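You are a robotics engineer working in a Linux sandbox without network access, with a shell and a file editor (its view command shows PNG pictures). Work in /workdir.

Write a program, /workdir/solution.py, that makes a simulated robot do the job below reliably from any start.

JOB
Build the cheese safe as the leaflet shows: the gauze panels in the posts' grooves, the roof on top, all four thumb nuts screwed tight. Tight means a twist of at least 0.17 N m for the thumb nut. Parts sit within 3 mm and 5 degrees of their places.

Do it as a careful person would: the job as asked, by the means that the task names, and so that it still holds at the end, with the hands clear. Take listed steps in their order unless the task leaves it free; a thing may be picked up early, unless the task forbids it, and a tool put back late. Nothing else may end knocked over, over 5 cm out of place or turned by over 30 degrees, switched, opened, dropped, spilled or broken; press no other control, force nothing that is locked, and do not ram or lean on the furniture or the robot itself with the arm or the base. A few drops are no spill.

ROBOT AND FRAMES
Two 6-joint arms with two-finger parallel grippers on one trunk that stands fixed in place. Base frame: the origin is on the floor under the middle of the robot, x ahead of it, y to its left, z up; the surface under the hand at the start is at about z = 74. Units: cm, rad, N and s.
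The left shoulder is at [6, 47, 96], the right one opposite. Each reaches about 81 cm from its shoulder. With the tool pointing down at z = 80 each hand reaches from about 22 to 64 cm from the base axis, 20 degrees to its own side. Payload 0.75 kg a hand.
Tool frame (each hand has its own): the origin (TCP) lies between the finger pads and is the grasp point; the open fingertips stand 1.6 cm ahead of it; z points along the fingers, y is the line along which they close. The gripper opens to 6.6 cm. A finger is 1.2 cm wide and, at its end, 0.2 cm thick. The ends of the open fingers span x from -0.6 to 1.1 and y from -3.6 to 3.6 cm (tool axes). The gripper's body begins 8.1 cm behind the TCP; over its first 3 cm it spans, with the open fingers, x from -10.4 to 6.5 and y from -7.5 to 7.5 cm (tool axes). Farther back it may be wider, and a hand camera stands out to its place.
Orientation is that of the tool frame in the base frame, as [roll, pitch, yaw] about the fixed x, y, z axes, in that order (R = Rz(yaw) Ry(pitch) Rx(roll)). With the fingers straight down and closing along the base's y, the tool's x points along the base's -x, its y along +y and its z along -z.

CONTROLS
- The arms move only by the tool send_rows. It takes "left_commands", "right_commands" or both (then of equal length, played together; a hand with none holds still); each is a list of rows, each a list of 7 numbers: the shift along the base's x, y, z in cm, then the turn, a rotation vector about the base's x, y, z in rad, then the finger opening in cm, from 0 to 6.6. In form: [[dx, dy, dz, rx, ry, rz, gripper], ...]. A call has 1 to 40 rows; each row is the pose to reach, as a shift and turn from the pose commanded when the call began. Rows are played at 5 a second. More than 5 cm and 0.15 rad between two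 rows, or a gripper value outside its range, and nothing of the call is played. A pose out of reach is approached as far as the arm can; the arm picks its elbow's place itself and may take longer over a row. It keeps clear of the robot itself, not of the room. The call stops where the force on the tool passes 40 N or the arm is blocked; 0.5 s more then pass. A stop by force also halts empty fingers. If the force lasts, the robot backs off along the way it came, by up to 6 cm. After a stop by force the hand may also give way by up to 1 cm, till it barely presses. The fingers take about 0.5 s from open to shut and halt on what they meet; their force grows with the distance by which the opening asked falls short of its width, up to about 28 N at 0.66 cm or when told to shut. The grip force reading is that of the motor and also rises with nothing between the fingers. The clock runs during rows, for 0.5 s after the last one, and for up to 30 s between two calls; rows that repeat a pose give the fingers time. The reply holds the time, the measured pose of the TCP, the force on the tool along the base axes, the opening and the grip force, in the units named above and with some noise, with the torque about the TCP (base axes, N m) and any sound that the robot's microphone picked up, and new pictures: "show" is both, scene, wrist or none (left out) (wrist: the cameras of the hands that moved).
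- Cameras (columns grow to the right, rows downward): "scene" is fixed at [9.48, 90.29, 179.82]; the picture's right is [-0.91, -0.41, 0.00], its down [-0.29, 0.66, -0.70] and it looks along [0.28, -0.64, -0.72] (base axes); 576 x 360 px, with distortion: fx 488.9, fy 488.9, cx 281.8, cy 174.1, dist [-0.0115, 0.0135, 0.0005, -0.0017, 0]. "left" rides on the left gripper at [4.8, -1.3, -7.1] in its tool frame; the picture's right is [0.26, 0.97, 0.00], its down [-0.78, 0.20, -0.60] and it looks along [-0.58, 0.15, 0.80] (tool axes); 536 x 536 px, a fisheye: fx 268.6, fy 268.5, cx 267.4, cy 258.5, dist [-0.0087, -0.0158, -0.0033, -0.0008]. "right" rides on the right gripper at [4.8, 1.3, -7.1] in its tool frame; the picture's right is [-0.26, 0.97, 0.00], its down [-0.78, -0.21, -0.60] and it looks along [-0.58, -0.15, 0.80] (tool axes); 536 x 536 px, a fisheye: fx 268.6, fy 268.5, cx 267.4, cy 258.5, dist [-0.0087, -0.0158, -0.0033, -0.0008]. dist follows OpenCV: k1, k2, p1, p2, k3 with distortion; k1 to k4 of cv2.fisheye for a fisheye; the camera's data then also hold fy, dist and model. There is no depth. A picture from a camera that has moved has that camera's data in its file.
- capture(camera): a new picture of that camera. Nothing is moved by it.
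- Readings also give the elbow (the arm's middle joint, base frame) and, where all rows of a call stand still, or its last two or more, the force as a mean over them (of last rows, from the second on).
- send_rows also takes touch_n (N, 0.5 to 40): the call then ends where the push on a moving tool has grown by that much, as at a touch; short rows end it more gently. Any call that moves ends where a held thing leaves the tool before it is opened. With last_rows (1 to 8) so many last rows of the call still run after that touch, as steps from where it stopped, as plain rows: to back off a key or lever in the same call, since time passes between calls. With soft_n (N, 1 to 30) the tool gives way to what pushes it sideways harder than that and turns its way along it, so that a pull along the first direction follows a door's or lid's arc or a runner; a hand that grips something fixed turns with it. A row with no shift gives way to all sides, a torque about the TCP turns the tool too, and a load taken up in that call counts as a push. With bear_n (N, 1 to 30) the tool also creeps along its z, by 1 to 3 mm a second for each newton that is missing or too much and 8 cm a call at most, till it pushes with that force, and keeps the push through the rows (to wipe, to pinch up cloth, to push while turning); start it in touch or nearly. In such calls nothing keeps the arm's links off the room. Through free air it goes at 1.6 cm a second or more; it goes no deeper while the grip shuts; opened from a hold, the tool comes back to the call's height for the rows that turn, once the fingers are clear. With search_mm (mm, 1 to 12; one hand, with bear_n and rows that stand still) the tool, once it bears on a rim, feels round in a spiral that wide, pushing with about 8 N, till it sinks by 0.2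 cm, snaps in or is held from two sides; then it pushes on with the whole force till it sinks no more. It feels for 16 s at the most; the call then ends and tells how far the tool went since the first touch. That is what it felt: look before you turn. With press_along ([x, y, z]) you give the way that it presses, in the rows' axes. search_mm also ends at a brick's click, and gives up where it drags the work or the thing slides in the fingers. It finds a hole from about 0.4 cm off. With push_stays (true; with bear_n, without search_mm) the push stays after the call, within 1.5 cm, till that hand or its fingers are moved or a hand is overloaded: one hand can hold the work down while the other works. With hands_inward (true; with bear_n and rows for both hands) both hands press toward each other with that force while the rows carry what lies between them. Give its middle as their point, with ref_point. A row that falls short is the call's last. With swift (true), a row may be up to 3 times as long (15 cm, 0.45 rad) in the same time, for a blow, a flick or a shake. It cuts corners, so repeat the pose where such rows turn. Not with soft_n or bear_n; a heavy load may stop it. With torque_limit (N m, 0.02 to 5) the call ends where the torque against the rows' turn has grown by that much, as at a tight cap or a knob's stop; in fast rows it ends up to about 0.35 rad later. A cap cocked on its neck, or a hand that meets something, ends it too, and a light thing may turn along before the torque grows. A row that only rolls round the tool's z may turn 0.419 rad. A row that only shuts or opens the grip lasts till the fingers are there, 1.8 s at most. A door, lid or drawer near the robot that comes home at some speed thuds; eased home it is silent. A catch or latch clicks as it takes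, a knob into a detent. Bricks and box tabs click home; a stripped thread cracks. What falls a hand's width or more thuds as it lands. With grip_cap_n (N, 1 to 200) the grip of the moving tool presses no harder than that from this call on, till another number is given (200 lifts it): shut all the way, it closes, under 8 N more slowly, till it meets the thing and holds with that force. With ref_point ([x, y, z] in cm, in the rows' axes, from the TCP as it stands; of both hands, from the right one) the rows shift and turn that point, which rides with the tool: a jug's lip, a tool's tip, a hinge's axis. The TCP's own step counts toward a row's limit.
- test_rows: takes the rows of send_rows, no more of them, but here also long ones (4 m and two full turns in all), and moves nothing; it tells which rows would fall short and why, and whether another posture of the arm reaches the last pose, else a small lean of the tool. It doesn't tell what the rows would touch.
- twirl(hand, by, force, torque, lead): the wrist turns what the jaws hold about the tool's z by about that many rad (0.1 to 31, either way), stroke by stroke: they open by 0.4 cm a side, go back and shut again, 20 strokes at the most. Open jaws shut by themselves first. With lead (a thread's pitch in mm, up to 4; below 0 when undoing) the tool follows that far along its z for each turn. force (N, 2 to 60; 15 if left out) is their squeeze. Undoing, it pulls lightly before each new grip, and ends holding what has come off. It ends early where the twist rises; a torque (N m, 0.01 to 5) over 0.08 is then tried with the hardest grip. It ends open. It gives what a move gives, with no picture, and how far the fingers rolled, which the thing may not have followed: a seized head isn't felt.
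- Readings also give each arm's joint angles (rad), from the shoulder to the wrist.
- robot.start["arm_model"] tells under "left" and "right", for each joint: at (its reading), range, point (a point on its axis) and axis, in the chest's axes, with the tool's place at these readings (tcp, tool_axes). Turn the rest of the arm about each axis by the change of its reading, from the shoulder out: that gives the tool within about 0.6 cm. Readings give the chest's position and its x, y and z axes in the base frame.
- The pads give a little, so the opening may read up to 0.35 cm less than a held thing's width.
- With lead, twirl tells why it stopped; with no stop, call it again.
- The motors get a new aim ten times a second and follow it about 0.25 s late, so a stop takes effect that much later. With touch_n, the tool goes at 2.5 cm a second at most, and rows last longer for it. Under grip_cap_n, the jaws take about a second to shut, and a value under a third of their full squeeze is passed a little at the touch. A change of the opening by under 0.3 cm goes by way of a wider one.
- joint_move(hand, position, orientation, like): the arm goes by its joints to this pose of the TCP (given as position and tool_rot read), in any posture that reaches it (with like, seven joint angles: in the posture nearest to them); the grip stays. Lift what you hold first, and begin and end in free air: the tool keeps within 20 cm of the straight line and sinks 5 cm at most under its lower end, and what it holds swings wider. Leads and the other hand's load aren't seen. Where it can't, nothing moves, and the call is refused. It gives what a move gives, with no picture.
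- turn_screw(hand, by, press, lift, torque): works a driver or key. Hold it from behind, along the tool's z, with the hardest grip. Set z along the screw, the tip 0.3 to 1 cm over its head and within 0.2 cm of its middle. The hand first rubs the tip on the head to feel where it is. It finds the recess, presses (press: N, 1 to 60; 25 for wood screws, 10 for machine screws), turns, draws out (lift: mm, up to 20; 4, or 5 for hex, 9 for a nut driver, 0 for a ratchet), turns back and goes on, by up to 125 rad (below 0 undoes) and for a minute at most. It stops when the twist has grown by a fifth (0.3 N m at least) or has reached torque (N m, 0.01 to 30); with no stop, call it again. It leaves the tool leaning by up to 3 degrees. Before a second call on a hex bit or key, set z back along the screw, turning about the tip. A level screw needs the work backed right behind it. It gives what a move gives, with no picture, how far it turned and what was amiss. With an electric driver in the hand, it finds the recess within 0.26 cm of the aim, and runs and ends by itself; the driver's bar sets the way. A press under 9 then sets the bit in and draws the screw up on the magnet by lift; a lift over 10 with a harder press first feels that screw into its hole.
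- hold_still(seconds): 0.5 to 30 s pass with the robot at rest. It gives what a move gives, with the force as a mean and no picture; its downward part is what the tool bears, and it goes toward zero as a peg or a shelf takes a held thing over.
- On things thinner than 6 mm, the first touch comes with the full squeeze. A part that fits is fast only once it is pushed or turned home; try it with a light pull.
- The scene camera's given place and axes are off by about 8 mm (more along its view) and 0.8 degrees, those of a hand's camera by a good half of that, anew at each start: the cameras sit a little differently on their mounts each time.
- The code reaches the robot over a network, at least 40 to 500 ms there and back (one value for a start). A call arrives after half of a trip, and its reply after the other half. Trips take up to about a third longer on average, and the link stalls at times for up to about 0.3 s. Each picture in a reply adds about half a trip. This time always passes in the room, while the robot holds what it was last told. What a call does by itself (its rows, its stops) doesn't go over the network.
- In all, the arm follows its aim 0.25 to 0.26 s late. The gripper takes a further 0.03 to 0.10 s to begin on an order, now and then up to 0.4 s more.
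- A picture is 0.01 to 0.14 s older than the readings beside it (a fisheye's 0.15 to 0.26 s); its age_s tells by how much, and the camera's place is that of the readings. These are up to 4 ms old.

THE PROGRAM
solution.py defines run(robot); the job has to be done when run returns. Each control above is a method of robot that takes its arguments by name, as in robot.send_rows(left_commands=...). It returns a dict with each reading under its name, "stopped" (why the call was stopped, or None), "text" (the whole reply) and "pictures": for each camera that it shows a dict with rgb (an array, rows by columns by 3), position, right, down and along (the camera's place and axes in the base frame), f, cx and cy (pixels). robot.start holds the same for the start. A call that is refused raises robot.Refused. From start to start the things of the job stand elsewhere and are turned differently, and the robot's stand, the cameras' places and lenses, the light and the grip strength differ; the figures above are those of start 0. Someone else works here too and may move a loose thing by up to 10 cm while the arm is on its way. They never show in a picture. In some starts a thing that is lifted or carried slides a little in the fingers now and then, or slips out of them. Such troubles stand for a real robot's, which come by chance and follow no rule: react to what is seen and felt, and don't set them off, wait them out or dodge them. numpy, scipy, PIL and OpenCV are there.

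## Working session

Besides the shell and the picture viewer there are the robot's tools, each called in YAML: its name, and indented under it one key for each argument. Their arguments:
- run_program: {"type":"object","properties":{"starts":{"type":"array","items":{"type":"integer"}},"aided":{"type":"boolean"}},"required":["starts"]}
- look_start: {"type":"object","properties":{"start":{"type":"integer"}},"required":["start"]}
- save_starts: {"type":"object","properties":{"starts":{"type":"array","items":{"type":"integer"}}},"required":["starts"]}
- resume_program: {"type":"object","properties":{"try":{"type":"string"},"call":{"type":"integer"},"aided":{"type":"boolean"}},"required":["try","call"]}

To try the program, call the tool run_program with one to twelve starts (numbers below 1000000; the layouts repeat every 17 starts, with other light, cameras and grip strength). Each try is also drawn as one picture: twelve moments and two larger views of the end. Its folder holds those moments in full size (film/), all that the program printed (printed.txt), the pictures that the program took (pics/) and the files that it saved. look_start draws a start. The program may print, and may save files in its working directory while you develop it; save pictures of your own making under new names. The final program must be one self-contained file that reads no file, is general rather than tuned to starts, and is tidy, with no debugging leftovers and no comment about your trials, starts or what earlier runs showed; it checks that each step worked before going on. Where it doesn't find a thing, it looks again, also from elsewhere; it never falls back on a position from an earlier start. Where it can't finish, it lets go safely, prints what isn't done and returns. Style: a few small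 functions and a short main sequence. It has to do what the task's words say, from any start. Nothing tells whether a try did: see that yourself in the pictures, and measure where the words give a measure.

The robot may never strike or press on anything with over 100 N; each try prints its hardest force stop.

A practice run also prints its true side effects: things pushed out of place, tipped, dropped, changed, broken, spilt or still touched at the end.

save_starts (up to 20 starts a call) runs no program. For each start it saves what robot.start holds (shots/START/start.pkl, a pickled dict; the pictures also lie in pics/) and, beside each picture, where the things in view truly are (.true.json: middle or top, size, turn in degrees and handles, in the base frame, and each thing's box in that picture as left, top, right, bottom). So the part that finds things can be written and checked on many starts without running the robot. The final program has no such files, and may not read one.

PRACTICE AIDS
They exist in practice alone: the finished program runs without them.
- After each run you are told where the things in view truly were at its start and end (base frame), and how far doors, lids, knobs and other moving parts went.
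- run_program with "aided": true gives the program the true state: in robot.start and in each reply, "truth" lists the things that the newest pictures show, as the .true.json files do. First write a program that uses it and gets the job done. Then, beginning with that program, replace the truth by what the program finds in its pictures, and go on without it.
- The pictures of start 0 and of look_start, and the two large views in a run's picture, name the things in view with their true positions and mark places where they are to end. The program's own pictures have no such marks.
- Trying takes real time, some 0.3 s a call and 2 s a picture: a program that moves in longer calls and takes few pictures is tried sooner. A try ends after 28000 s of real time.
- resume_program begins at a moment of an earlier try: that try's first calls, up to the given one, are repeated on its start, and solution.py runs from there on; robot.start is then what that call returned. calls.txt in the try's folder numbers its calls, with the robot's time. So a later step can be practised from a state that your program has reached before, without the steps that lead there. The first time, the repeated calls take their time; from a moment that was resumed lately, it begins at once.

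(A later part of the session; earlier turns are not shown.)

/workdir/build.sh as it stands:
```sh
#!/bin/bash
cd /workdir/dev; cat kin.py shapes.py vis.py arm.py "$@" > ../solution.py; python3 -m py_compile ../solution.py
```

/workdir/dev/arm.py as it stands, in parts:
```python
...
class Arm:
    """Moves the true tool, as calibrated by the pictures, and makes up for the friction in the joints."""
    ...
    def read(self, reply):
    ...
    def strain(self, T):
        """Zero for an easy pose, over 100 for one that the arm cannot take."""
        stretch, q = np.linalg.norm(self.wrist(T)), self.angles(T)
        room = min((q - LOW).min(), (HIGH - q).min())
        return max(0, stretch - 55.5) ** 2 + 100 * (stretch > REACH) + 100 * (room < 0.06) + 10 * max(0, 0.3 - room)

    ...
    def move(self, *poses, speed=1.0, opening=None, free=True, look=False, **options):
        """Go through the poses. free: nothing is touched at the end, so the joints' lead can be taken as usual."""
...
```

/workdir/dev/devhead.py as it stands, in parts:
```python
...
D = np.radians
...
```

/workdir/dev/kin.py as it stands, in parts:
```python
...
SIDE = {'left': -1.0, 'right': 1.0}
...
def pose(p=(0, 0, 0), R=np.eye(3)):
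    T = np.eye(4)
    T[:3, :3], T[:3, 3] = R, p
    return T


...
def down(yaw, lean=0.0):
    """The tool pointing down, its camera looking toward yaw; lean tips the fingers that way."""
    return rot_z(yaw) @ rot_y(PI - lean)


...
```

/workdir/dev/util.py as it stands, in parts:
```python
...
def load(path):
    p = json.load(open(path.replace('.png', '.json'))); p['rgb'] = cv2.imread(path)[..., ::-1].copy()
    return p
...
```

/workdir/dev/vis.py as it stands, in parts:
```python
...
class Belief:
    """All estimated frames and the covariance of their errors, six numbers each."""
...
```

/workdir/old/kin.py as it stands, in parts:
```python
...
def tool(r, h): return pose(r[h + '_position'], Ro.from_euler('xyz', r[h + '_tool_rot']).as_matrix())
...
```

View /workdir/pics/m.png

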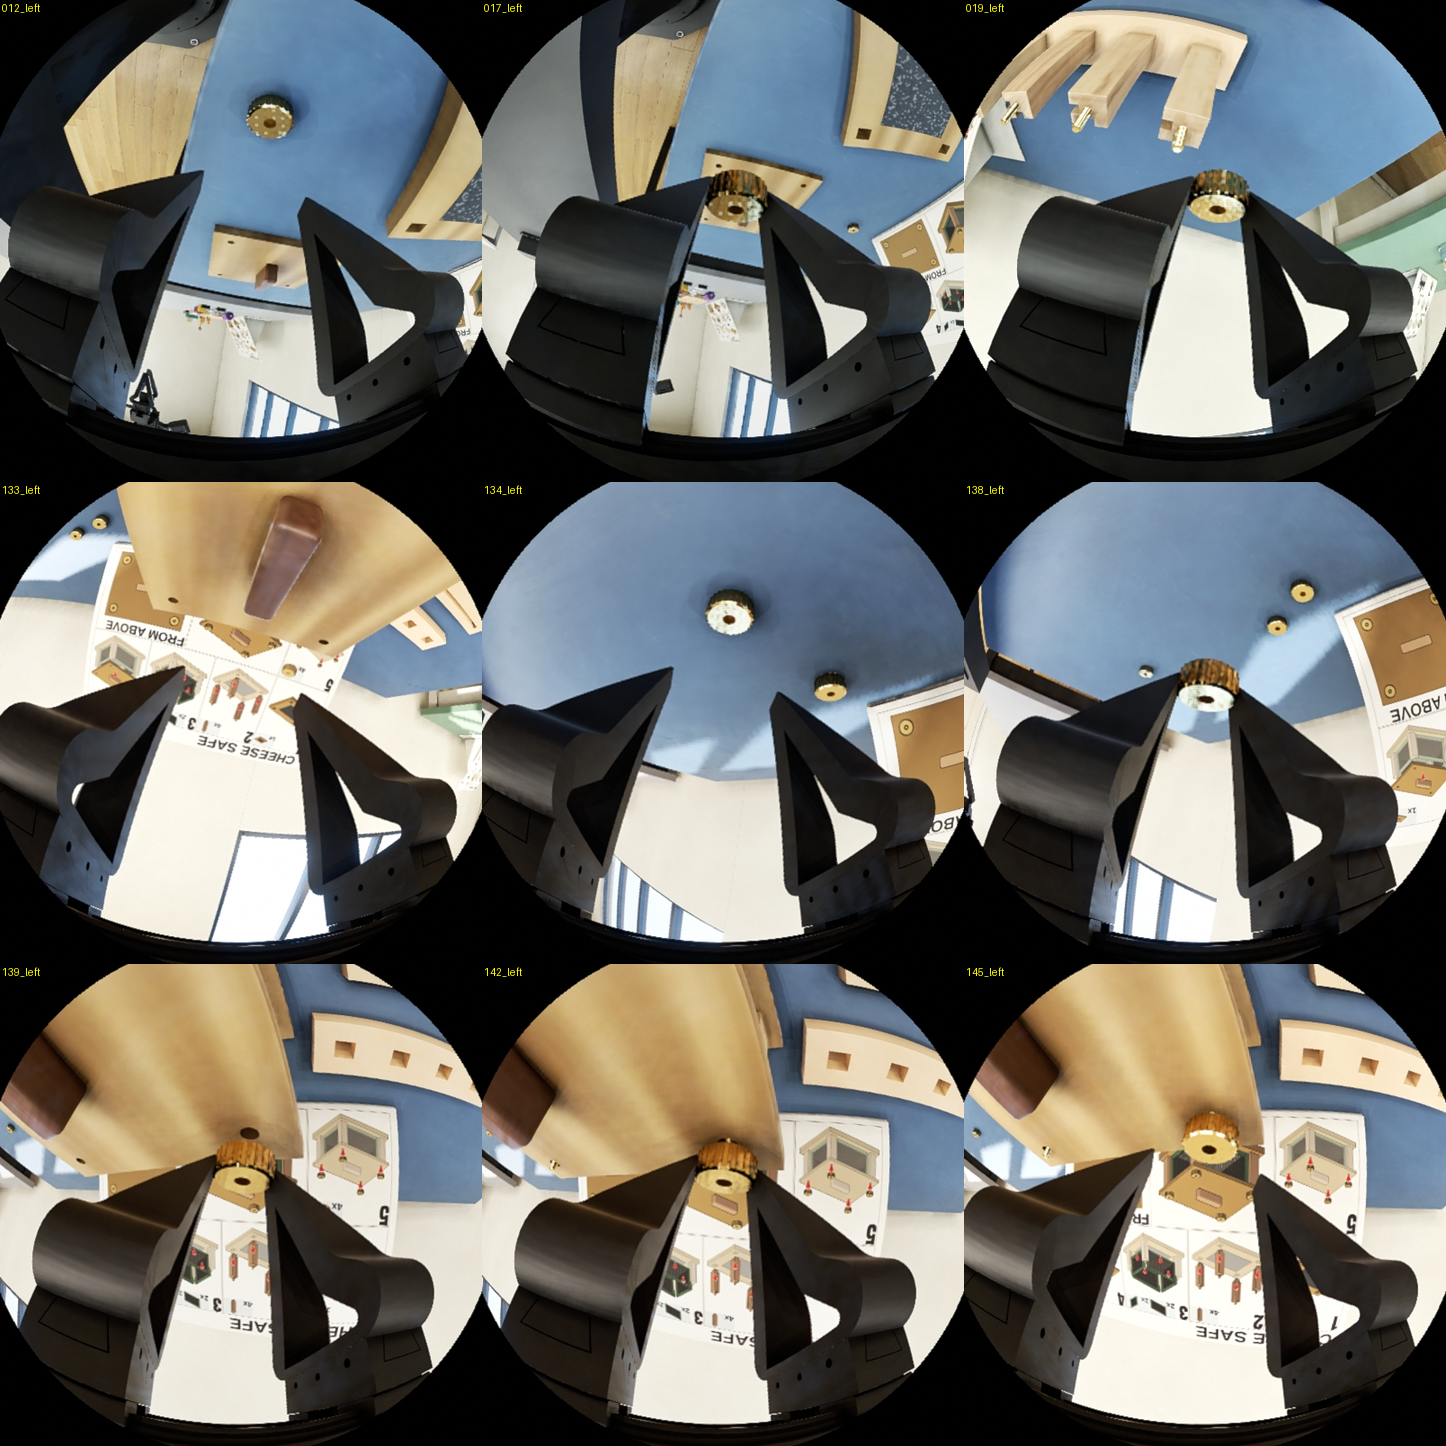

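```bash
cd /workdir; cat dev/exp8.py dev/t10.py; cut -c1-220 runs/010_start9/printed.txt | head -50; python3 - <<'E'
exec(open('dev/util.py').read())
L=pickle.load(open('runs/010_start9/log.pkl','rb'))
c=[l for l in L if l['kind']=='call']
print(c[5]['reply']['text'])
print(c[5]['reply'].keys())
for l in c[:12]: print(np.array(l['kw'].get('left_commands',[[0]]))[-1], l['reply']['left_position'], l['reply']['left_tool_rot'])
E
```

```text
    load_state(B,[L,R],'/workdir/runs/009_start9/state029.pkl')
    for A in (L,R): A.aim=fk(A.hand,A.joints.q+np.mean(A.play(A.joints.q),0)); A.opening=4.5
    nut=nuts[3]; S=base.T@pose(np.r_[CORNERS[0],11.3]); nut.put(S,base,sigmas(.1,.05,.01,0))
    roof.put(base.T@pose((0,0,9.8)),base,sigmas(.1,.03,.002,.01))
    az=np.arctan2(S[1,3]-47,S[0,3]-6); T=pose(S[:3,3]+[0,0,1.6+.25],down(az))
    L.move(raised(L.tool.T,3),raised(T,4),look=True); look(L)
    L.move(raised(pose(nut.T[:3,3]+[0,0,1.85],down(az)),1.5),look=True); look(L)
    T=pose(nut.T[:3,3]+[0,0,1.85],down(az)); L.move(*L.line(T),speed=.2,opening=3.4); print(untwist(inv(T)@L.tool.T))
    def tell(): print([t for t in L.reply['truth'] if 'nut' in t['name'] and t['centre'][2]>80 or 'base' in t['name'] or 'roof' in t['name']])
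    for by in (4,20,31,31):
        t=time.time(); c=L.reply['clock']; L.read(robot.twirl(hand='left',by=by,force=15,torque=.22,lead=1)); print('twirl',by,round(time.time()-t),L.reply['clock']-c,untwist(inv(T)@L.tool.T),L.gap,L.reply['left_contact_force'],extra(L.reply),L.reply['stopped'])
        print({k:v for k,v in L.reply.items() if k not in ('text','truth','pictures') and not k.startswith(('left_','right_','chest'))})
        L.aim=L.tool.T; L.opening=L.gap; L.send([L.aim],show='wrist'); tell()
    L.aim=fk('left',L.joints.q); L.move(*L.line(raised(L.tool.T,5)),look=True); tell()
exec(open('/workdir/dev/util.py').read())
L=pickle.load(open(sys.argv[1]+'/log.pkl','rb'))
prev=None
for i,l in enumerate(L):
    if l['kind']=='move' and l['h']=='left':
        c=L[i-1]; n=len(c['kw']['left_commands'])
        if prev is not None:
            print(f"{n:2d} {c['real']:4.1f}",' |'.join(f"{(g-p)*1000:6.0f}{'+' if w>0 else '-' if w<0 else ' '}{(q-g)*1000:5.1f}" for g,p,q,w in zip(l['goal'],prev,l['q'],l['way'])),l['force'])
    if l['kind']=='call': prev2=prev if False else None
    if l['kind']=='move' and l['h']=='left': prev=l['q']
  v000 c1 l finger:0.69/51 finger:0.98/48 ph:0.83/190 nh:1.00/81 roof:0.05/204 nut:0.00/54
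  v001 c2 l finger:0.78/51 finger:0.98/48 ph:0.88/206 nh:0.98/84 roof:0.08/182 nut:0.00/64
[-0.059 -0.104 -0.06   0.003  0.001  0.001]
  STOP c4 the jaws are shut, and hold nothing
twirl 4 3 3.6000000000000227 [-0.046 -0.122  0.049  0.003  0.003  0.001] 0.0 [0.8, 0.1, 3.3] fingers rolled: 0.0 | strokes: 0 | stopped: the jaws are shut, and hold nothing the jaws are shut, and hold nothing
{'stopped': 'the jaws are shut, and hold nothing', 'clock': 380.6, 'fingers rolled': 0.0, 'strokes': 0}
[{'name': 'cheese safe base', 'centre': [39.9, 13.4, 75.0], 'size': [21.4, 17.4, 2.0], 'yaw': 175.0, 'tilt': 0, 'foot_top_z': [74.0, 76.0]}, {'name': 'cheese safe roof', 'centre': [29.5, -15.1, 75.9], 'size': [21.4, 17.4
  STOP c6 the jaws are shut, and hold nothing
twirl 20 2 2.2000000000000455 [ 0.014 -0.101  0.109  0.003  0.005  0.002] 0.0 [0.0, -0.2, 3.1] fingers rolled: 0.0 | strokes: 0 | stopped: the jaws are shut, and hold nothing the jaws are shut, and hold nothing
{'stopped': 'the jaws are shut, and hold nothing', 'clock': 383.6, 'fingers rolled': 0.0, 'strokes': 0}
[{'name': 'cheese safe base', 'centre': [39.9, 13.4, 75.0], 'size': [21.4, 17.4, 2.0], 'yaw': 175.0, 'tilt': 0, 'foot_top_z': [74.0, 76.0]}, {'name': 'cheese safe roof', 'centre': [29.5, -15.1, 75.9], 'size': [21.4, 17.4
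  STOP c8 the jaws are shut, and hold nothing
twirl 31 1 2.1000000000000227 [ 0.037 -0.102  0.159  0.003  0.005  0.002] 0.0 [-1.2, 0.9, 2.8] fingers rolled: 0.0 | strokes: 0 | stopped: the jaws are shut, and hold nothing the jaws are shut, and hold nothing
{'stopped': 'the jaws are shut, and hold nothing', 'clock': 386.5, 'fingers rolled': 0.0, 'strokes': 0}
[{'name': 'cheese safe base', 'centre': [39.9, 13.4, 75.0], 'size': [21.4, 17.4, 2.0], 'yaw': 175.0, 'tilt': 0, 'foot_top_z': [74.0, 76.0]}, {'name': 'cheese safe roof', 'centre': [29.5, -15.1, 75.9], 'size': [21.4, 17.4
  STOP c10 the jaws are shut, and hold nothing
twirl 31 2 2.1000000000000227 [ 0.024 -0.099  0.204  0.005  0.007  0.002] 0.0 [-1.3, 1.2, 2.7] fingers rolled: 0.0 | strokes: 0 | stopped: the jaws are shut, and hold nothing the jaws are shut, and hold nothing
{'stopped': 'the jaws are shut, and hold nothing', 'clock': 389.5, 'fingers rolled': 0.0, 'strokes': 0}
[{'name': 'cheese safe base', 'centre': [39.9, 13.4, 75.0], 'size': [21.4, 17.4, 2.0], 'yaw': 175.0, 'tilt': 0, 'foot_top_z': [74.0, 76.0]}, {'name': 'cheese safe roof', 'centre': [29.5, -15.1, 75.9], 'size': [21.4, 17.4
[{'name': 'cheese safe base', 'centre': [39.9, 13.4, 75.0], 'size': [21.4, 17.4, 2.0], 'yaw': 175.0, 'tilt': 0, 'foot_top_z': [74.0, 76.0]}, {'name': 'cheese safe roof', 'centre': [29.5, -15.1, 75.9], 'size': [21.4, 17.4
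calls 12 real 30 in calls 29
clock: 383.6
left_position: [46.74, 23.88, 88.98]
left_tool_rot: [3.037, -0.002, 2.546]
left_contact_force: [0.0, -0.2, 3.1]
left_mean force: [-0.43, 0.43, 3.06]
left_wrist_torque: [0.12, 0.07, -0.02]
left_finger_gap: 0.0
left_grip_force: 9.9
left_joint angles: [0.56, 0.471, 0.0, 1.482, -0.112, 1.19, 0.007]
left_elbow: [22.27, 36.96, 119.87]
right_position: [24.94, -39.98, 99.89]
right_tool_rot: [3.14, 0.005, 3.14]
right_contact_force: [0.0, 1.2, 0.0]
right_mean force: [-0.02, 0.0, -0.02]
right_wrist_torque: [-0.01, 0.01, -0.01]
right_finger_gap: 6.58
right_grip_force: 0.1
right_joint angles: [0.354, -0.511, 0.0, 2.257, 0.0, 1.391, 0.356]
right_elbow: [-2.97, -50.35, 125.1]
chest position: [0.0, -0.01, 95.99]
chest axes: [[1.0, 0.0, 0.0], [0.0, 1.0, 0.0], [0.0, 0.0, 1.0]]
fingers rolled: 0.0
strokes: 0
stopped: the jaws are shut, and hold nothing
dict_keys(['stopped', 'text', 'clock', 'left_position', 'left_tool_rot', 'left_contact_force', 'left_mean force', 'left_wrist_torque', 'left_finger_gap', 'left_grip_force', 'left_joint angles', 'left_elbow', 'right_position', 'right_tool_rot', 'right_contact_force', 'right_mean force', 'right_wrist_torque', 'right_finger_gap', 'right_grip_force', 'right_joint angles', 'right_elbow', 'chest position', 'chest axes', 'fingers rolled', 'strokes', 'truth', 'pictures'])
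[ 0.685  0.916  1.473  0.297  0.453 -0.003  4.5  ] [46.91, 23.81, 94.05] [3.037, 0.028, 2.557]
[-0.17   0.348 -3.69   0.022  0.016 -0.003  4.5  ] [46.93, 24.03, 90.75] [3.032, 0.009, 2.555]
[-0.251 -0.315 -1.631 -0.004  0.009 -0.013  3.4  ] [46.8, 23.84, 89.15] [3.037, 0.002, 2.547]
[0] [46.78, 23.83, 89.04] [3.037, 0.0, 2.547]
[0. 0. 0. 0. 0. 0. 0.] [46.77, 23.84, 89.03] [3.037, 0.0, 2.547]
[0] [46.74, 23.88, 88.98] [3.037, -0.002, 2.546]
[0. 0. 0. 0. 0. 0. 0.] [46.73, 23.88, 88.97] [3.037, -0.002, 2.546]
[0] [46.72, 23.89, 88.93] [3.037, -0.002, 2.546]
[0. 0. 0. 0. 0. 0. 0.] [46.74, 23.88, 88.92] [3.037, -0.002, 2.546]
[0] [46.73, 23.89, 88.88] [3.039, -0.004, 2.546]
[0. 0. 0. 0. 0. 0. 0.] [46.73, 23.89, 88.87] [3.039, -0.004, 2.546]
[ 0.339 -0.097  7.331 -0.024 -0.046  0.019  0.   ] [46.96, 23.81, 94.27] [3.032, 0.009, 2.559]
```

```bash
cd /workdir; python3 dev/t10.py runs/008_start9 | sed -n 4,50p | cut -c1-150; grep -E "before|entered|down|placed|gap|grasp" runs/008_start9/printed.txt | cut -c1-170 | head -60
```

```text
 2  2.5   -332- -2.6 |    99+  0.4 |   124+  4.4 |  -142- -1.4 |  -316- -6.5 |  2486+  4.4 [2.7, -2.0, 5.0]
 8  2.2      3+  1.3 |    59+ -3.0 |    72+  1.9 |    -2-  2.1 |  -131- -3.3 |    -4- -8.0 [4.1, -1.2, 4.9]
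14  5.9      4   0.7 |  -139-  4.7 |  -256- -4.6 |    -4+  6.4 |   399+  5.4 |     1- -2.5 [-1.1, -0.2, -8.7]
26  7.9    156+  2.1 |    94+ -3.7 |   217+  8.7 |    15+  1.9 |  -303--10.8 | -1286-  6.5 [4.4, -2.6, 4.9]
 5  2.1     -4- -2.5 |    22+  1.5 |    14+ -4.5 |     0+  0.6 |   -30-  2.5 |   -10- -5.2 [3.3, -2.6, 5.5]
 8  2.7      2+ -0.5 |    21+ -4.0 |    21+  2.7 |    -0   0.1 |   -41-  0.4 |     4+  4.4 [5.2, -1.5, 5.3]
 6  3.7      0+  0.5 |    18+-12.8 |     6+ -0.7 |     0  -2.4 |   -23-  4.9 |    -5-  5.1 [4.8, -3.0, 17.0]
 7  2.8      1   0.6 |   -85- -4.2 |   -86- -0.3 |    -1- -3.4 |   178+  5.6 |     2+  0.5 [-2.3, 2.3, -8.3]
24  5.6   -279-  0.9 |   -25+  1.0 |    95+  1.4 |   -13- -4.7 |   -81- -6.2 |  1187+  8.2 [3.7, -1.6, 5.7]
 9  2.1     -1- -1.1 |    71+ -2.1 |    63+  4.9 |     3+  4.8 |  -130- -4.3 |    -8- -4.8 [3.8, -2.1, 5.2]
14  5.0     -1   1.9 |  -153-  3.8 |  -247- -2.9 |     4- -5.4 |   400+  6.7 |     0+ -0.5 [-1.8, -0.5, -8.7]
19  6.8    563+  3.7 |  -221+ -4.9 |   708+ -2.3 |     7+  6.0 |  -511- -2.0 |   696- -3.8 [2.1, -2.5, 4.8]
 6  2.5     -6-  2.6 |    37+ -3.6 |    21+  0.2 |     1+ -1.2 |   -46- -0.2 |    -0+  8.3 [1.9, -3.0, 5.8]
 8  2.9     -3- -0.5 |    37+  3.7 |    16+ -2.5 |     2+ -3.0 |   -49-  2.7 |   -10-  2.2 [1.1, -3.1, 5.6]
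 6  3.9      0+ -2.9 |    17+-14.3 |    11+ -6.1 |     3+ -0.7 |   -32- 13.9 |    -3- -8.7 [1.4, -0.5, 25.6]
 8  3.0      0   2.2 |  -123- -3.2 |   -85-  6.6 |    -5- -2.4 |   217+  0.5 |     8+ -1.3 [-0.7, 1.1, -8.0]
40  8.2   -672- -4.6 |   322+  6.3 |  -431+ -3.9 |    -9- -6.7 |   117- -3.9 | -2368+  3.3 [3.6, -1.5, 5.6]
 9  2.1      6+  3.8 |    69+  0.4 |    65+ -1.2 |     4+  4.5 |  -132- -1.1 |    -6- -1.5 [4.1, -0.8, 6.2]
14  5.5      0   1.6 |  -160-  0.9 |  -243-  0.5 |     0   1.2 |   401+  7.5 |    -6+ -3.7 [-0.8, 1.4, -8.7]
 4  3.4    850+  1.1 |   142+  1.3 |   151+ -1.5 |   -17- -4.8 |  -299- -0.2 |  2575+  5.7 [2.4, -3.0, 5.1]
 6  2.5     -3- -3.4 |    23+  2.2 |    15+ -5.2 |     9+  3.9 |   -36-  4.1 |    -9- -1.7 [1.7, -3.9, 4.7]
 8  3.1      3+ -0.6 |    21+  3.5 |    21+ -1.3 |    -4-  1.1 |   -44- -1.3 |     2+ -2.0 [2.3, -3.6, 4.4]
 6  3.7      1+ -0.5 |    12+-10.6 |    10+ -3.9 |    -1- -2.7 |   -22-  5.8 |     2+ -2.1 [5.3, -6.7, 15.3]
 7  3.0      2   0.8 |   -93- -2.7 |   -78-  4.1 |     2+  4.3 |   180+  1.3 |    -3- -7.2 [-1.3, 1.8, -8.1]
26  5.9   -989- -4.5 |   -12+ -2.3 |    64+  3.8 |     7+  1.9 |   -56- -7.1 | -1101- -3.1 [2.0, 0.4, 4.8]
 9  2.3      5+  4.7 |    75+  3.0 |    60+ -5.3 |    -5- -6.6 |  -129-  7.1 |     4+ 10.3 [3.2, 0.6, 4.8]
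14  6.2      1   2.8 |  -157-  0.2 |  -244- -0.9 |     2+  2.1 |   399+ -0.2 |    -6- -6.9 [-0.7, 0.5, -7.6]
40 13.5    715+ -0.3 |   486+  6.3 |  -456+ -5.5 |    -2-  1.8 |   -22-  7.1 | -2281+  5.3 [5.2, -4.2, 4.7]
 6  3.1      0   1.5 |     6+  3.3 |    33+  3.2 |    -4- -3.0 |   -46- -6.0 |    -6- -2.2 [6.6, -7.0, 4.2]
 7  3.1     -2- -1.8 |    12+ -1.3 |    19+ -3.7 |     3+  4.2 |   -32-  3.5 |     3+  2.4 [3.9, -4.3, 4.9]
 6  4.1      2+ -0.8 |    12+-10.6 |    15+ -1.7 |    -4-  2.1 |   -25-  6.4 |    -2-  0.7 [-2.4, 2.9, 9.5]
 7  2.8      0   2.3 |   -51- -4.0 |  -127- -4.1 |     1  -4.7 |   178+  5.2 |    -4- -4.4 [-2.5, 2.5, -8.2]
29  6.9   -352-  1.1 | -1065+-13.1 |  1632+  0.2 |    11+ -1.9 |  -572- -0.1 |  1155+ 13.8 [2.7, -0.1, 6.9]
11  2.6      5+  8.1 |   165+ -5.8 |    80+  0.5 |     1   2.7 |  -234-  4.4 |    -7-  0.2 [0.1, -0.3, 6.1]
19  7.2     -2   0.9 |  -316-  1.0 |  -302-  5.6 |     1- -4.9 |   620+ -0.7 |    -0+  2.6 [0.8, 0.3, -9.6]
16  5.8    529+  0.0 |   626+  4.3 |  -619+ -5.6 |     9+ 10.0 |   -11-  3.7 |   596+  1.2 [1.4, -1.8, 5.3]
 6  2.3      3+  0.6 |    12+ -3.7 |    35+  6.8 |   -13- -8.3 |   -47- -7.6 |     5+  0.1 [2.5, -3.5, 5.2]
 8  2.5     -1- -0.1 |    19+ -4.9 |    24+  3.5 |     8+  2.4 |   -39- -2.6 |    -0   3.2 [1.4, -3.3, 5.3]
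18  7.9      0  -1.2 |   150+-10.6 |   133+ -6.9 |    -3- -4.7 |  -279- 15.9 |    -4- -4.4 [1.8, -3.0, 16.8]
 7  3.8     -2  -0.9 |  -104-  3.3 |   -91--10.6 |     6-  0.6 |   198+ 13.9 |    -6+ -7.7 [-1.1, 1.8, -8.5]
20  6.0   -611- -8.0 |  -378+ -1.9 |   606+ -0.8 |    -6-  1.8 |  -243-  2.2 |  -665+ -0.8 [3.0, 0.1, 6.8]
10  3.1     11+  4.6 |   137+ -4.1 |    69+ -0.8 |    -6- -1.5 |  -206-  1.2 |     7+  5.7 [1.3, 1.1, 6.5]
17  6.9     -3   4.2 |  -291- -1.0 |  -272-  4.9 |     3+  9.0 |   563+  3.8 |    -7- -8.9 [-0.8, -0.1, -8.6]
32 10.4    332+ -2.4 |   481+  3.7 |  -505+ -4.3 |    -6- -3.0 |    28-  7.1 |  1976+  4.8 [2.6, -2.2, 5.1]
 6  3.0      0   2.1 |    21+ -4.3 |    21+  3.8 |     5+  2.4 |   -37- -7.1 |    -4- -0.3 [3.2, -1.2, 5.5]
 8  3.9     -2- -2.7 |    20+  4.7 |    27+ -5.2 |    -2-  0.8 |   -39-  2.4 |     0  -9.2 [1.4, -2.6, 5.9]
18  9.0      5+  2.7 |   141+ -6.4 |   138+-11.6 |    -1- -4.6 |  -281- 17.2 |    11+  3.9 [3.3, -4.2, 20.4]
grasp err [-0.003 -0.104 -0.091  0.003 -0.004  0.008]
gap 2.31 31.6
before [-0.131 -0.028  1.85   0.001  0.    -0.003]
entered [ 0.029 -0.042  0.417  0.001  0.001  0.005] [5.2, -1.5, 5.3] 
down [-0.138  0.055  0.014  0.003  0.008  0.003] [4.8, -3.0, 17.0] 
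placed [-0.01   0.011  0.008 -0.003  0.002 -0.002]
grasp err [ 0.065 -0.018  0.03   0.004 -0.001  0.001]
gap 2.34 32.0
before [ 0.088 -0.011  1.919  0.003 -0.002  0.005]
entered [-0.074  0.043  0.23  -0.001  0.004  0.001] [1.1, -3.1, 5.6] 
down [ 0.079  0.205  0.023  0.004 -0.005 -0.006] [1.4, -0.5, 25.6] 
placed [-0.02  -0.009 -0.005  0.001 -0.001  0.   ]
grasp err [-0.25   0.036 -0.014 -0.002 -0.004  0.003]
gap 2.29 32.4
before [ 0.078 -0.027  1.837 -0.001  0.004  0.004]
entered [ 0.01  -0.021  0.174  0.     0.001 -0.001] [2.3, -3.6, 4.4] 
down [ 0.186 -0.152 -0.016 -0.007 -0.006 -0.003] [5.3, -6.7, 15.3] 
placed [ 0.011 -0.009  0.005  0.001  0.     0.001]
grasp err [-0.016 -0.096 -0.005 -0.006  0.005 -0.002]
gap 2.34 31.9
before [-0.002  0.001  1.526 -0.002 -0.002 -0.004]
entered [-0.051 -0.023  0.475  0.002  0.004  0.005] [3.9, -4.3, 4.9] 
down [-0.075 -0.056  0.033 -0.003  0.006  0.002] [-2.4, 2.9, 9.5] 
placed [-0.037 -0.014 -0.002 -0.001 -0.002 -0.   ]
grasp err [-0.173 -0.118 -0.113 -0.    -0.002  0.006]
gap 0.49 31.6
before [-0.11   0.177 10.253  0.009  0.    -0.003]
entered [ 0.027 -0.057  8.897  0.    -0.005  0.004] [1.4, -3.3, 5.3] 
down [-0.022  0.174 -0.011  0.004  0.001 -0.006] [1.8, -3.0, 16.8] 
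placed [-0.016  0.031 -0.001  0.     0.    -0.005]
grasp err [-0.112  0.026 -0.12  -0.004 -0.     0.   ]
gap 0.5 32.1
before [-0.026 -0.032 10.364 -0.007 -0.004 -0.002]
entered [ 0.12   0.158  8.759  0.001  0.002 -0.006] [1.4, -2.6, 5.9] 
down [ 0.124 -0.112 -0.058  0.002 -0.003 -0.001] [3.3, -4.2, 20.4] 
placed [ 0.086  0.004 -0.005 -0.     0.007 -0.001]
grasp err [-0.094  0.07  -0.03   0.002 -0.007 -0.   ]
gap 0.47 32.1
before [ 0.059  0.15  10.335  0.003  0.001  0.004]
entered [ 0.204 -0.019  8.705 -0.003  0.003 -0.002] [5.3, -3.3, 6.9] 
down [ 0.168  0.215  0.002  0.007 -0.004 -0.002] [9.1, -6.4, 16.4] 
placed [ 0.05  -0.019 -0.002  0.002  0.007  0.003]
grasp err [-0.034  0.025  0.107 -0.001 -0.003  0.002]
gap 0.49 31.7
before [ 0.39   0.258 10.145  0.001 -0.004  0.002]
entered [ 0.34  -0.049  9.714 -0.011 -0.012 -0.003] [7.4, -8.6, 18.8] 
down [ 0.081 -1.38   2.253 -0.049 -0.019  0.006] [-1.7, -4.3, 32.8] 
placed [-0.005  0.024  0.001 -0.004 -0.001  0.007]
grasp err [ 0.237 -0.012 -0.007 -0.     0.005  0.001]
gap 1.08 32.5
before [ 0.064  0.011  2.182  0.001 -0.004 -0.005]
entered [ 0.041 -0.155  1.015 -0.002 -0.005 -0.003] [2.4, -3.5, 10.4] 
down [ 0.296 -0.514  1.067 -0.031 -0.02   0.002] [-2.0, 0.3, 20.6] 
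placed [ 0.013  0.095  0.015 -0.004  0.002 -0.002]
```

```bash
cd /workdir; cat > dev/exp10.py <<'E'
LOOKOUTS = (((38, 14, 105), -20, 0), ((52, 20, 104), 10, 15), ((44, 38, 104), -100, -5), ((30, 16, 103), 70, -5))
def main(robot):
    B=Belief(); arms=[Arm(robot,B,h) for h in SIDE]
    park=lambda A: pose((25,-45*SIDE[A.hand],101),down(0))
    print([A.tool.T[:3,3] for A in arms])
    arms[1].move(park(arms[1]))
    for A in arms:
        s=-SIDE[A.hand]
        for (x,y,z),yaw,lean in LOOKOUTS:
            T=pose((x,s*y,z),down(s*D(yaw),D(lean)))
            A.move(T,look=True); print(A.hand,round(A.strain(T),1),A.reply['clock'])
        if A.hand=='left': A.move(park(A))
E
./build.sh devhead.py exp10.py; python3 - <<'E'
exec(open('dev/util.py').read())
for s in range(17):
    st=pickle.load(open(f'shots/{s}/start.pkl','rb')); print(s,st['left_position'],st['left_tool_rot'],st['right_position'],st['right_tool_rot'])
E
```

```text
0 [36.76, 19.9, 97.97] [3.133, -0.009, 3.14] [33.87, -10.32, 102.03] [-3.133, -0.007, 3.141]
1 [32.8, 26.0, 106.33] [3.135, -0.007, -3.141] [28.26, -6.62, 104.79] [-3.131, -0.007, -3.14]
2 [31.19, 16.72, 104.54] [3.135, -0.009, 3.141] [28.26, -6.55, 106.5] [-3.133, -0.007, -3.14]
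3 [31.63, 15.97, 106.31] [3.131, -0.009, 3.14] [32.67, -13.63, 105.08] [-3.131, -0.007, -3.14]
4 [40.6, 25.02, 102.75] [3.135, -0.01, 3.14] [28.16, -6.87, 106.65] [-3.131, -0.005, -3.141]
5 [36.31, 67.17, 104.99] [-3.122, -0.03, 3.141] [31.03, -17.07, 108.49] [-3.136, -0.007, -3.14]
6 [32.31, 72.06, 102.53] [-3.119, -0.026, 3.142] [31.81, -15.55, 107.57] [-3.135, -0.007, -3.14]
7 [34.33, 33.87, 99.28] [3.138, -0.008, -3.141] [28.92, 1.78, 95.53] [-3.129, -0.005, 3.141]
8 [42.8, 26.46, 101.45] [3.136, -0.007, 3.142] [28.45, -5.63, 107.01] [-3.133, -0.008, -3.14]
9 [35.11, 35.68, 102.23] [3.138, -0.009, -3.141] [35.32, -2.84, 100.79] [-3.128, -0.007, -3.14]
10 [40.67, 22.66, 99.96] [3.133, -0.009, 3.14] [32.09, -15.02, 102.91] [-3.133, -0.007, 3.141]
11 [43.24, 41.48, 100.13] [3.14, -0.009, 3.14] [35.31, 0.78, 95.34] [-3.129, -0.01, -3.14]
12 [34.91, 23.06, 104.58] [3.133, -0.009, -3.142] [27.79, -8.24, 106.86] [-3.131, -0.005, 3.141]
13 [26.58, 11.64, 107.91] [3.133, -0.005, 3.14] [31.84, -15.54, 106.7] [-3.135, -0.007, -3.14]
14 [36.79, 19.91, 102.1] [3.133, -0.01, -3.142] [27.96, -7.68, 106.36] [-3.131, -0.003, 3.141]
15 [33.18, 12.42, 102.69] [3.133, -0.007, 3.139] [35.72, -21.7, 98.97] [-3.136, -0.007, -3.14]
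16 [36.72, 20.09, 100.75] [3.133, -0.009, 3.141] [34.28, -8.8, 98.75] [-3.131, -0.009, 3.141]
```

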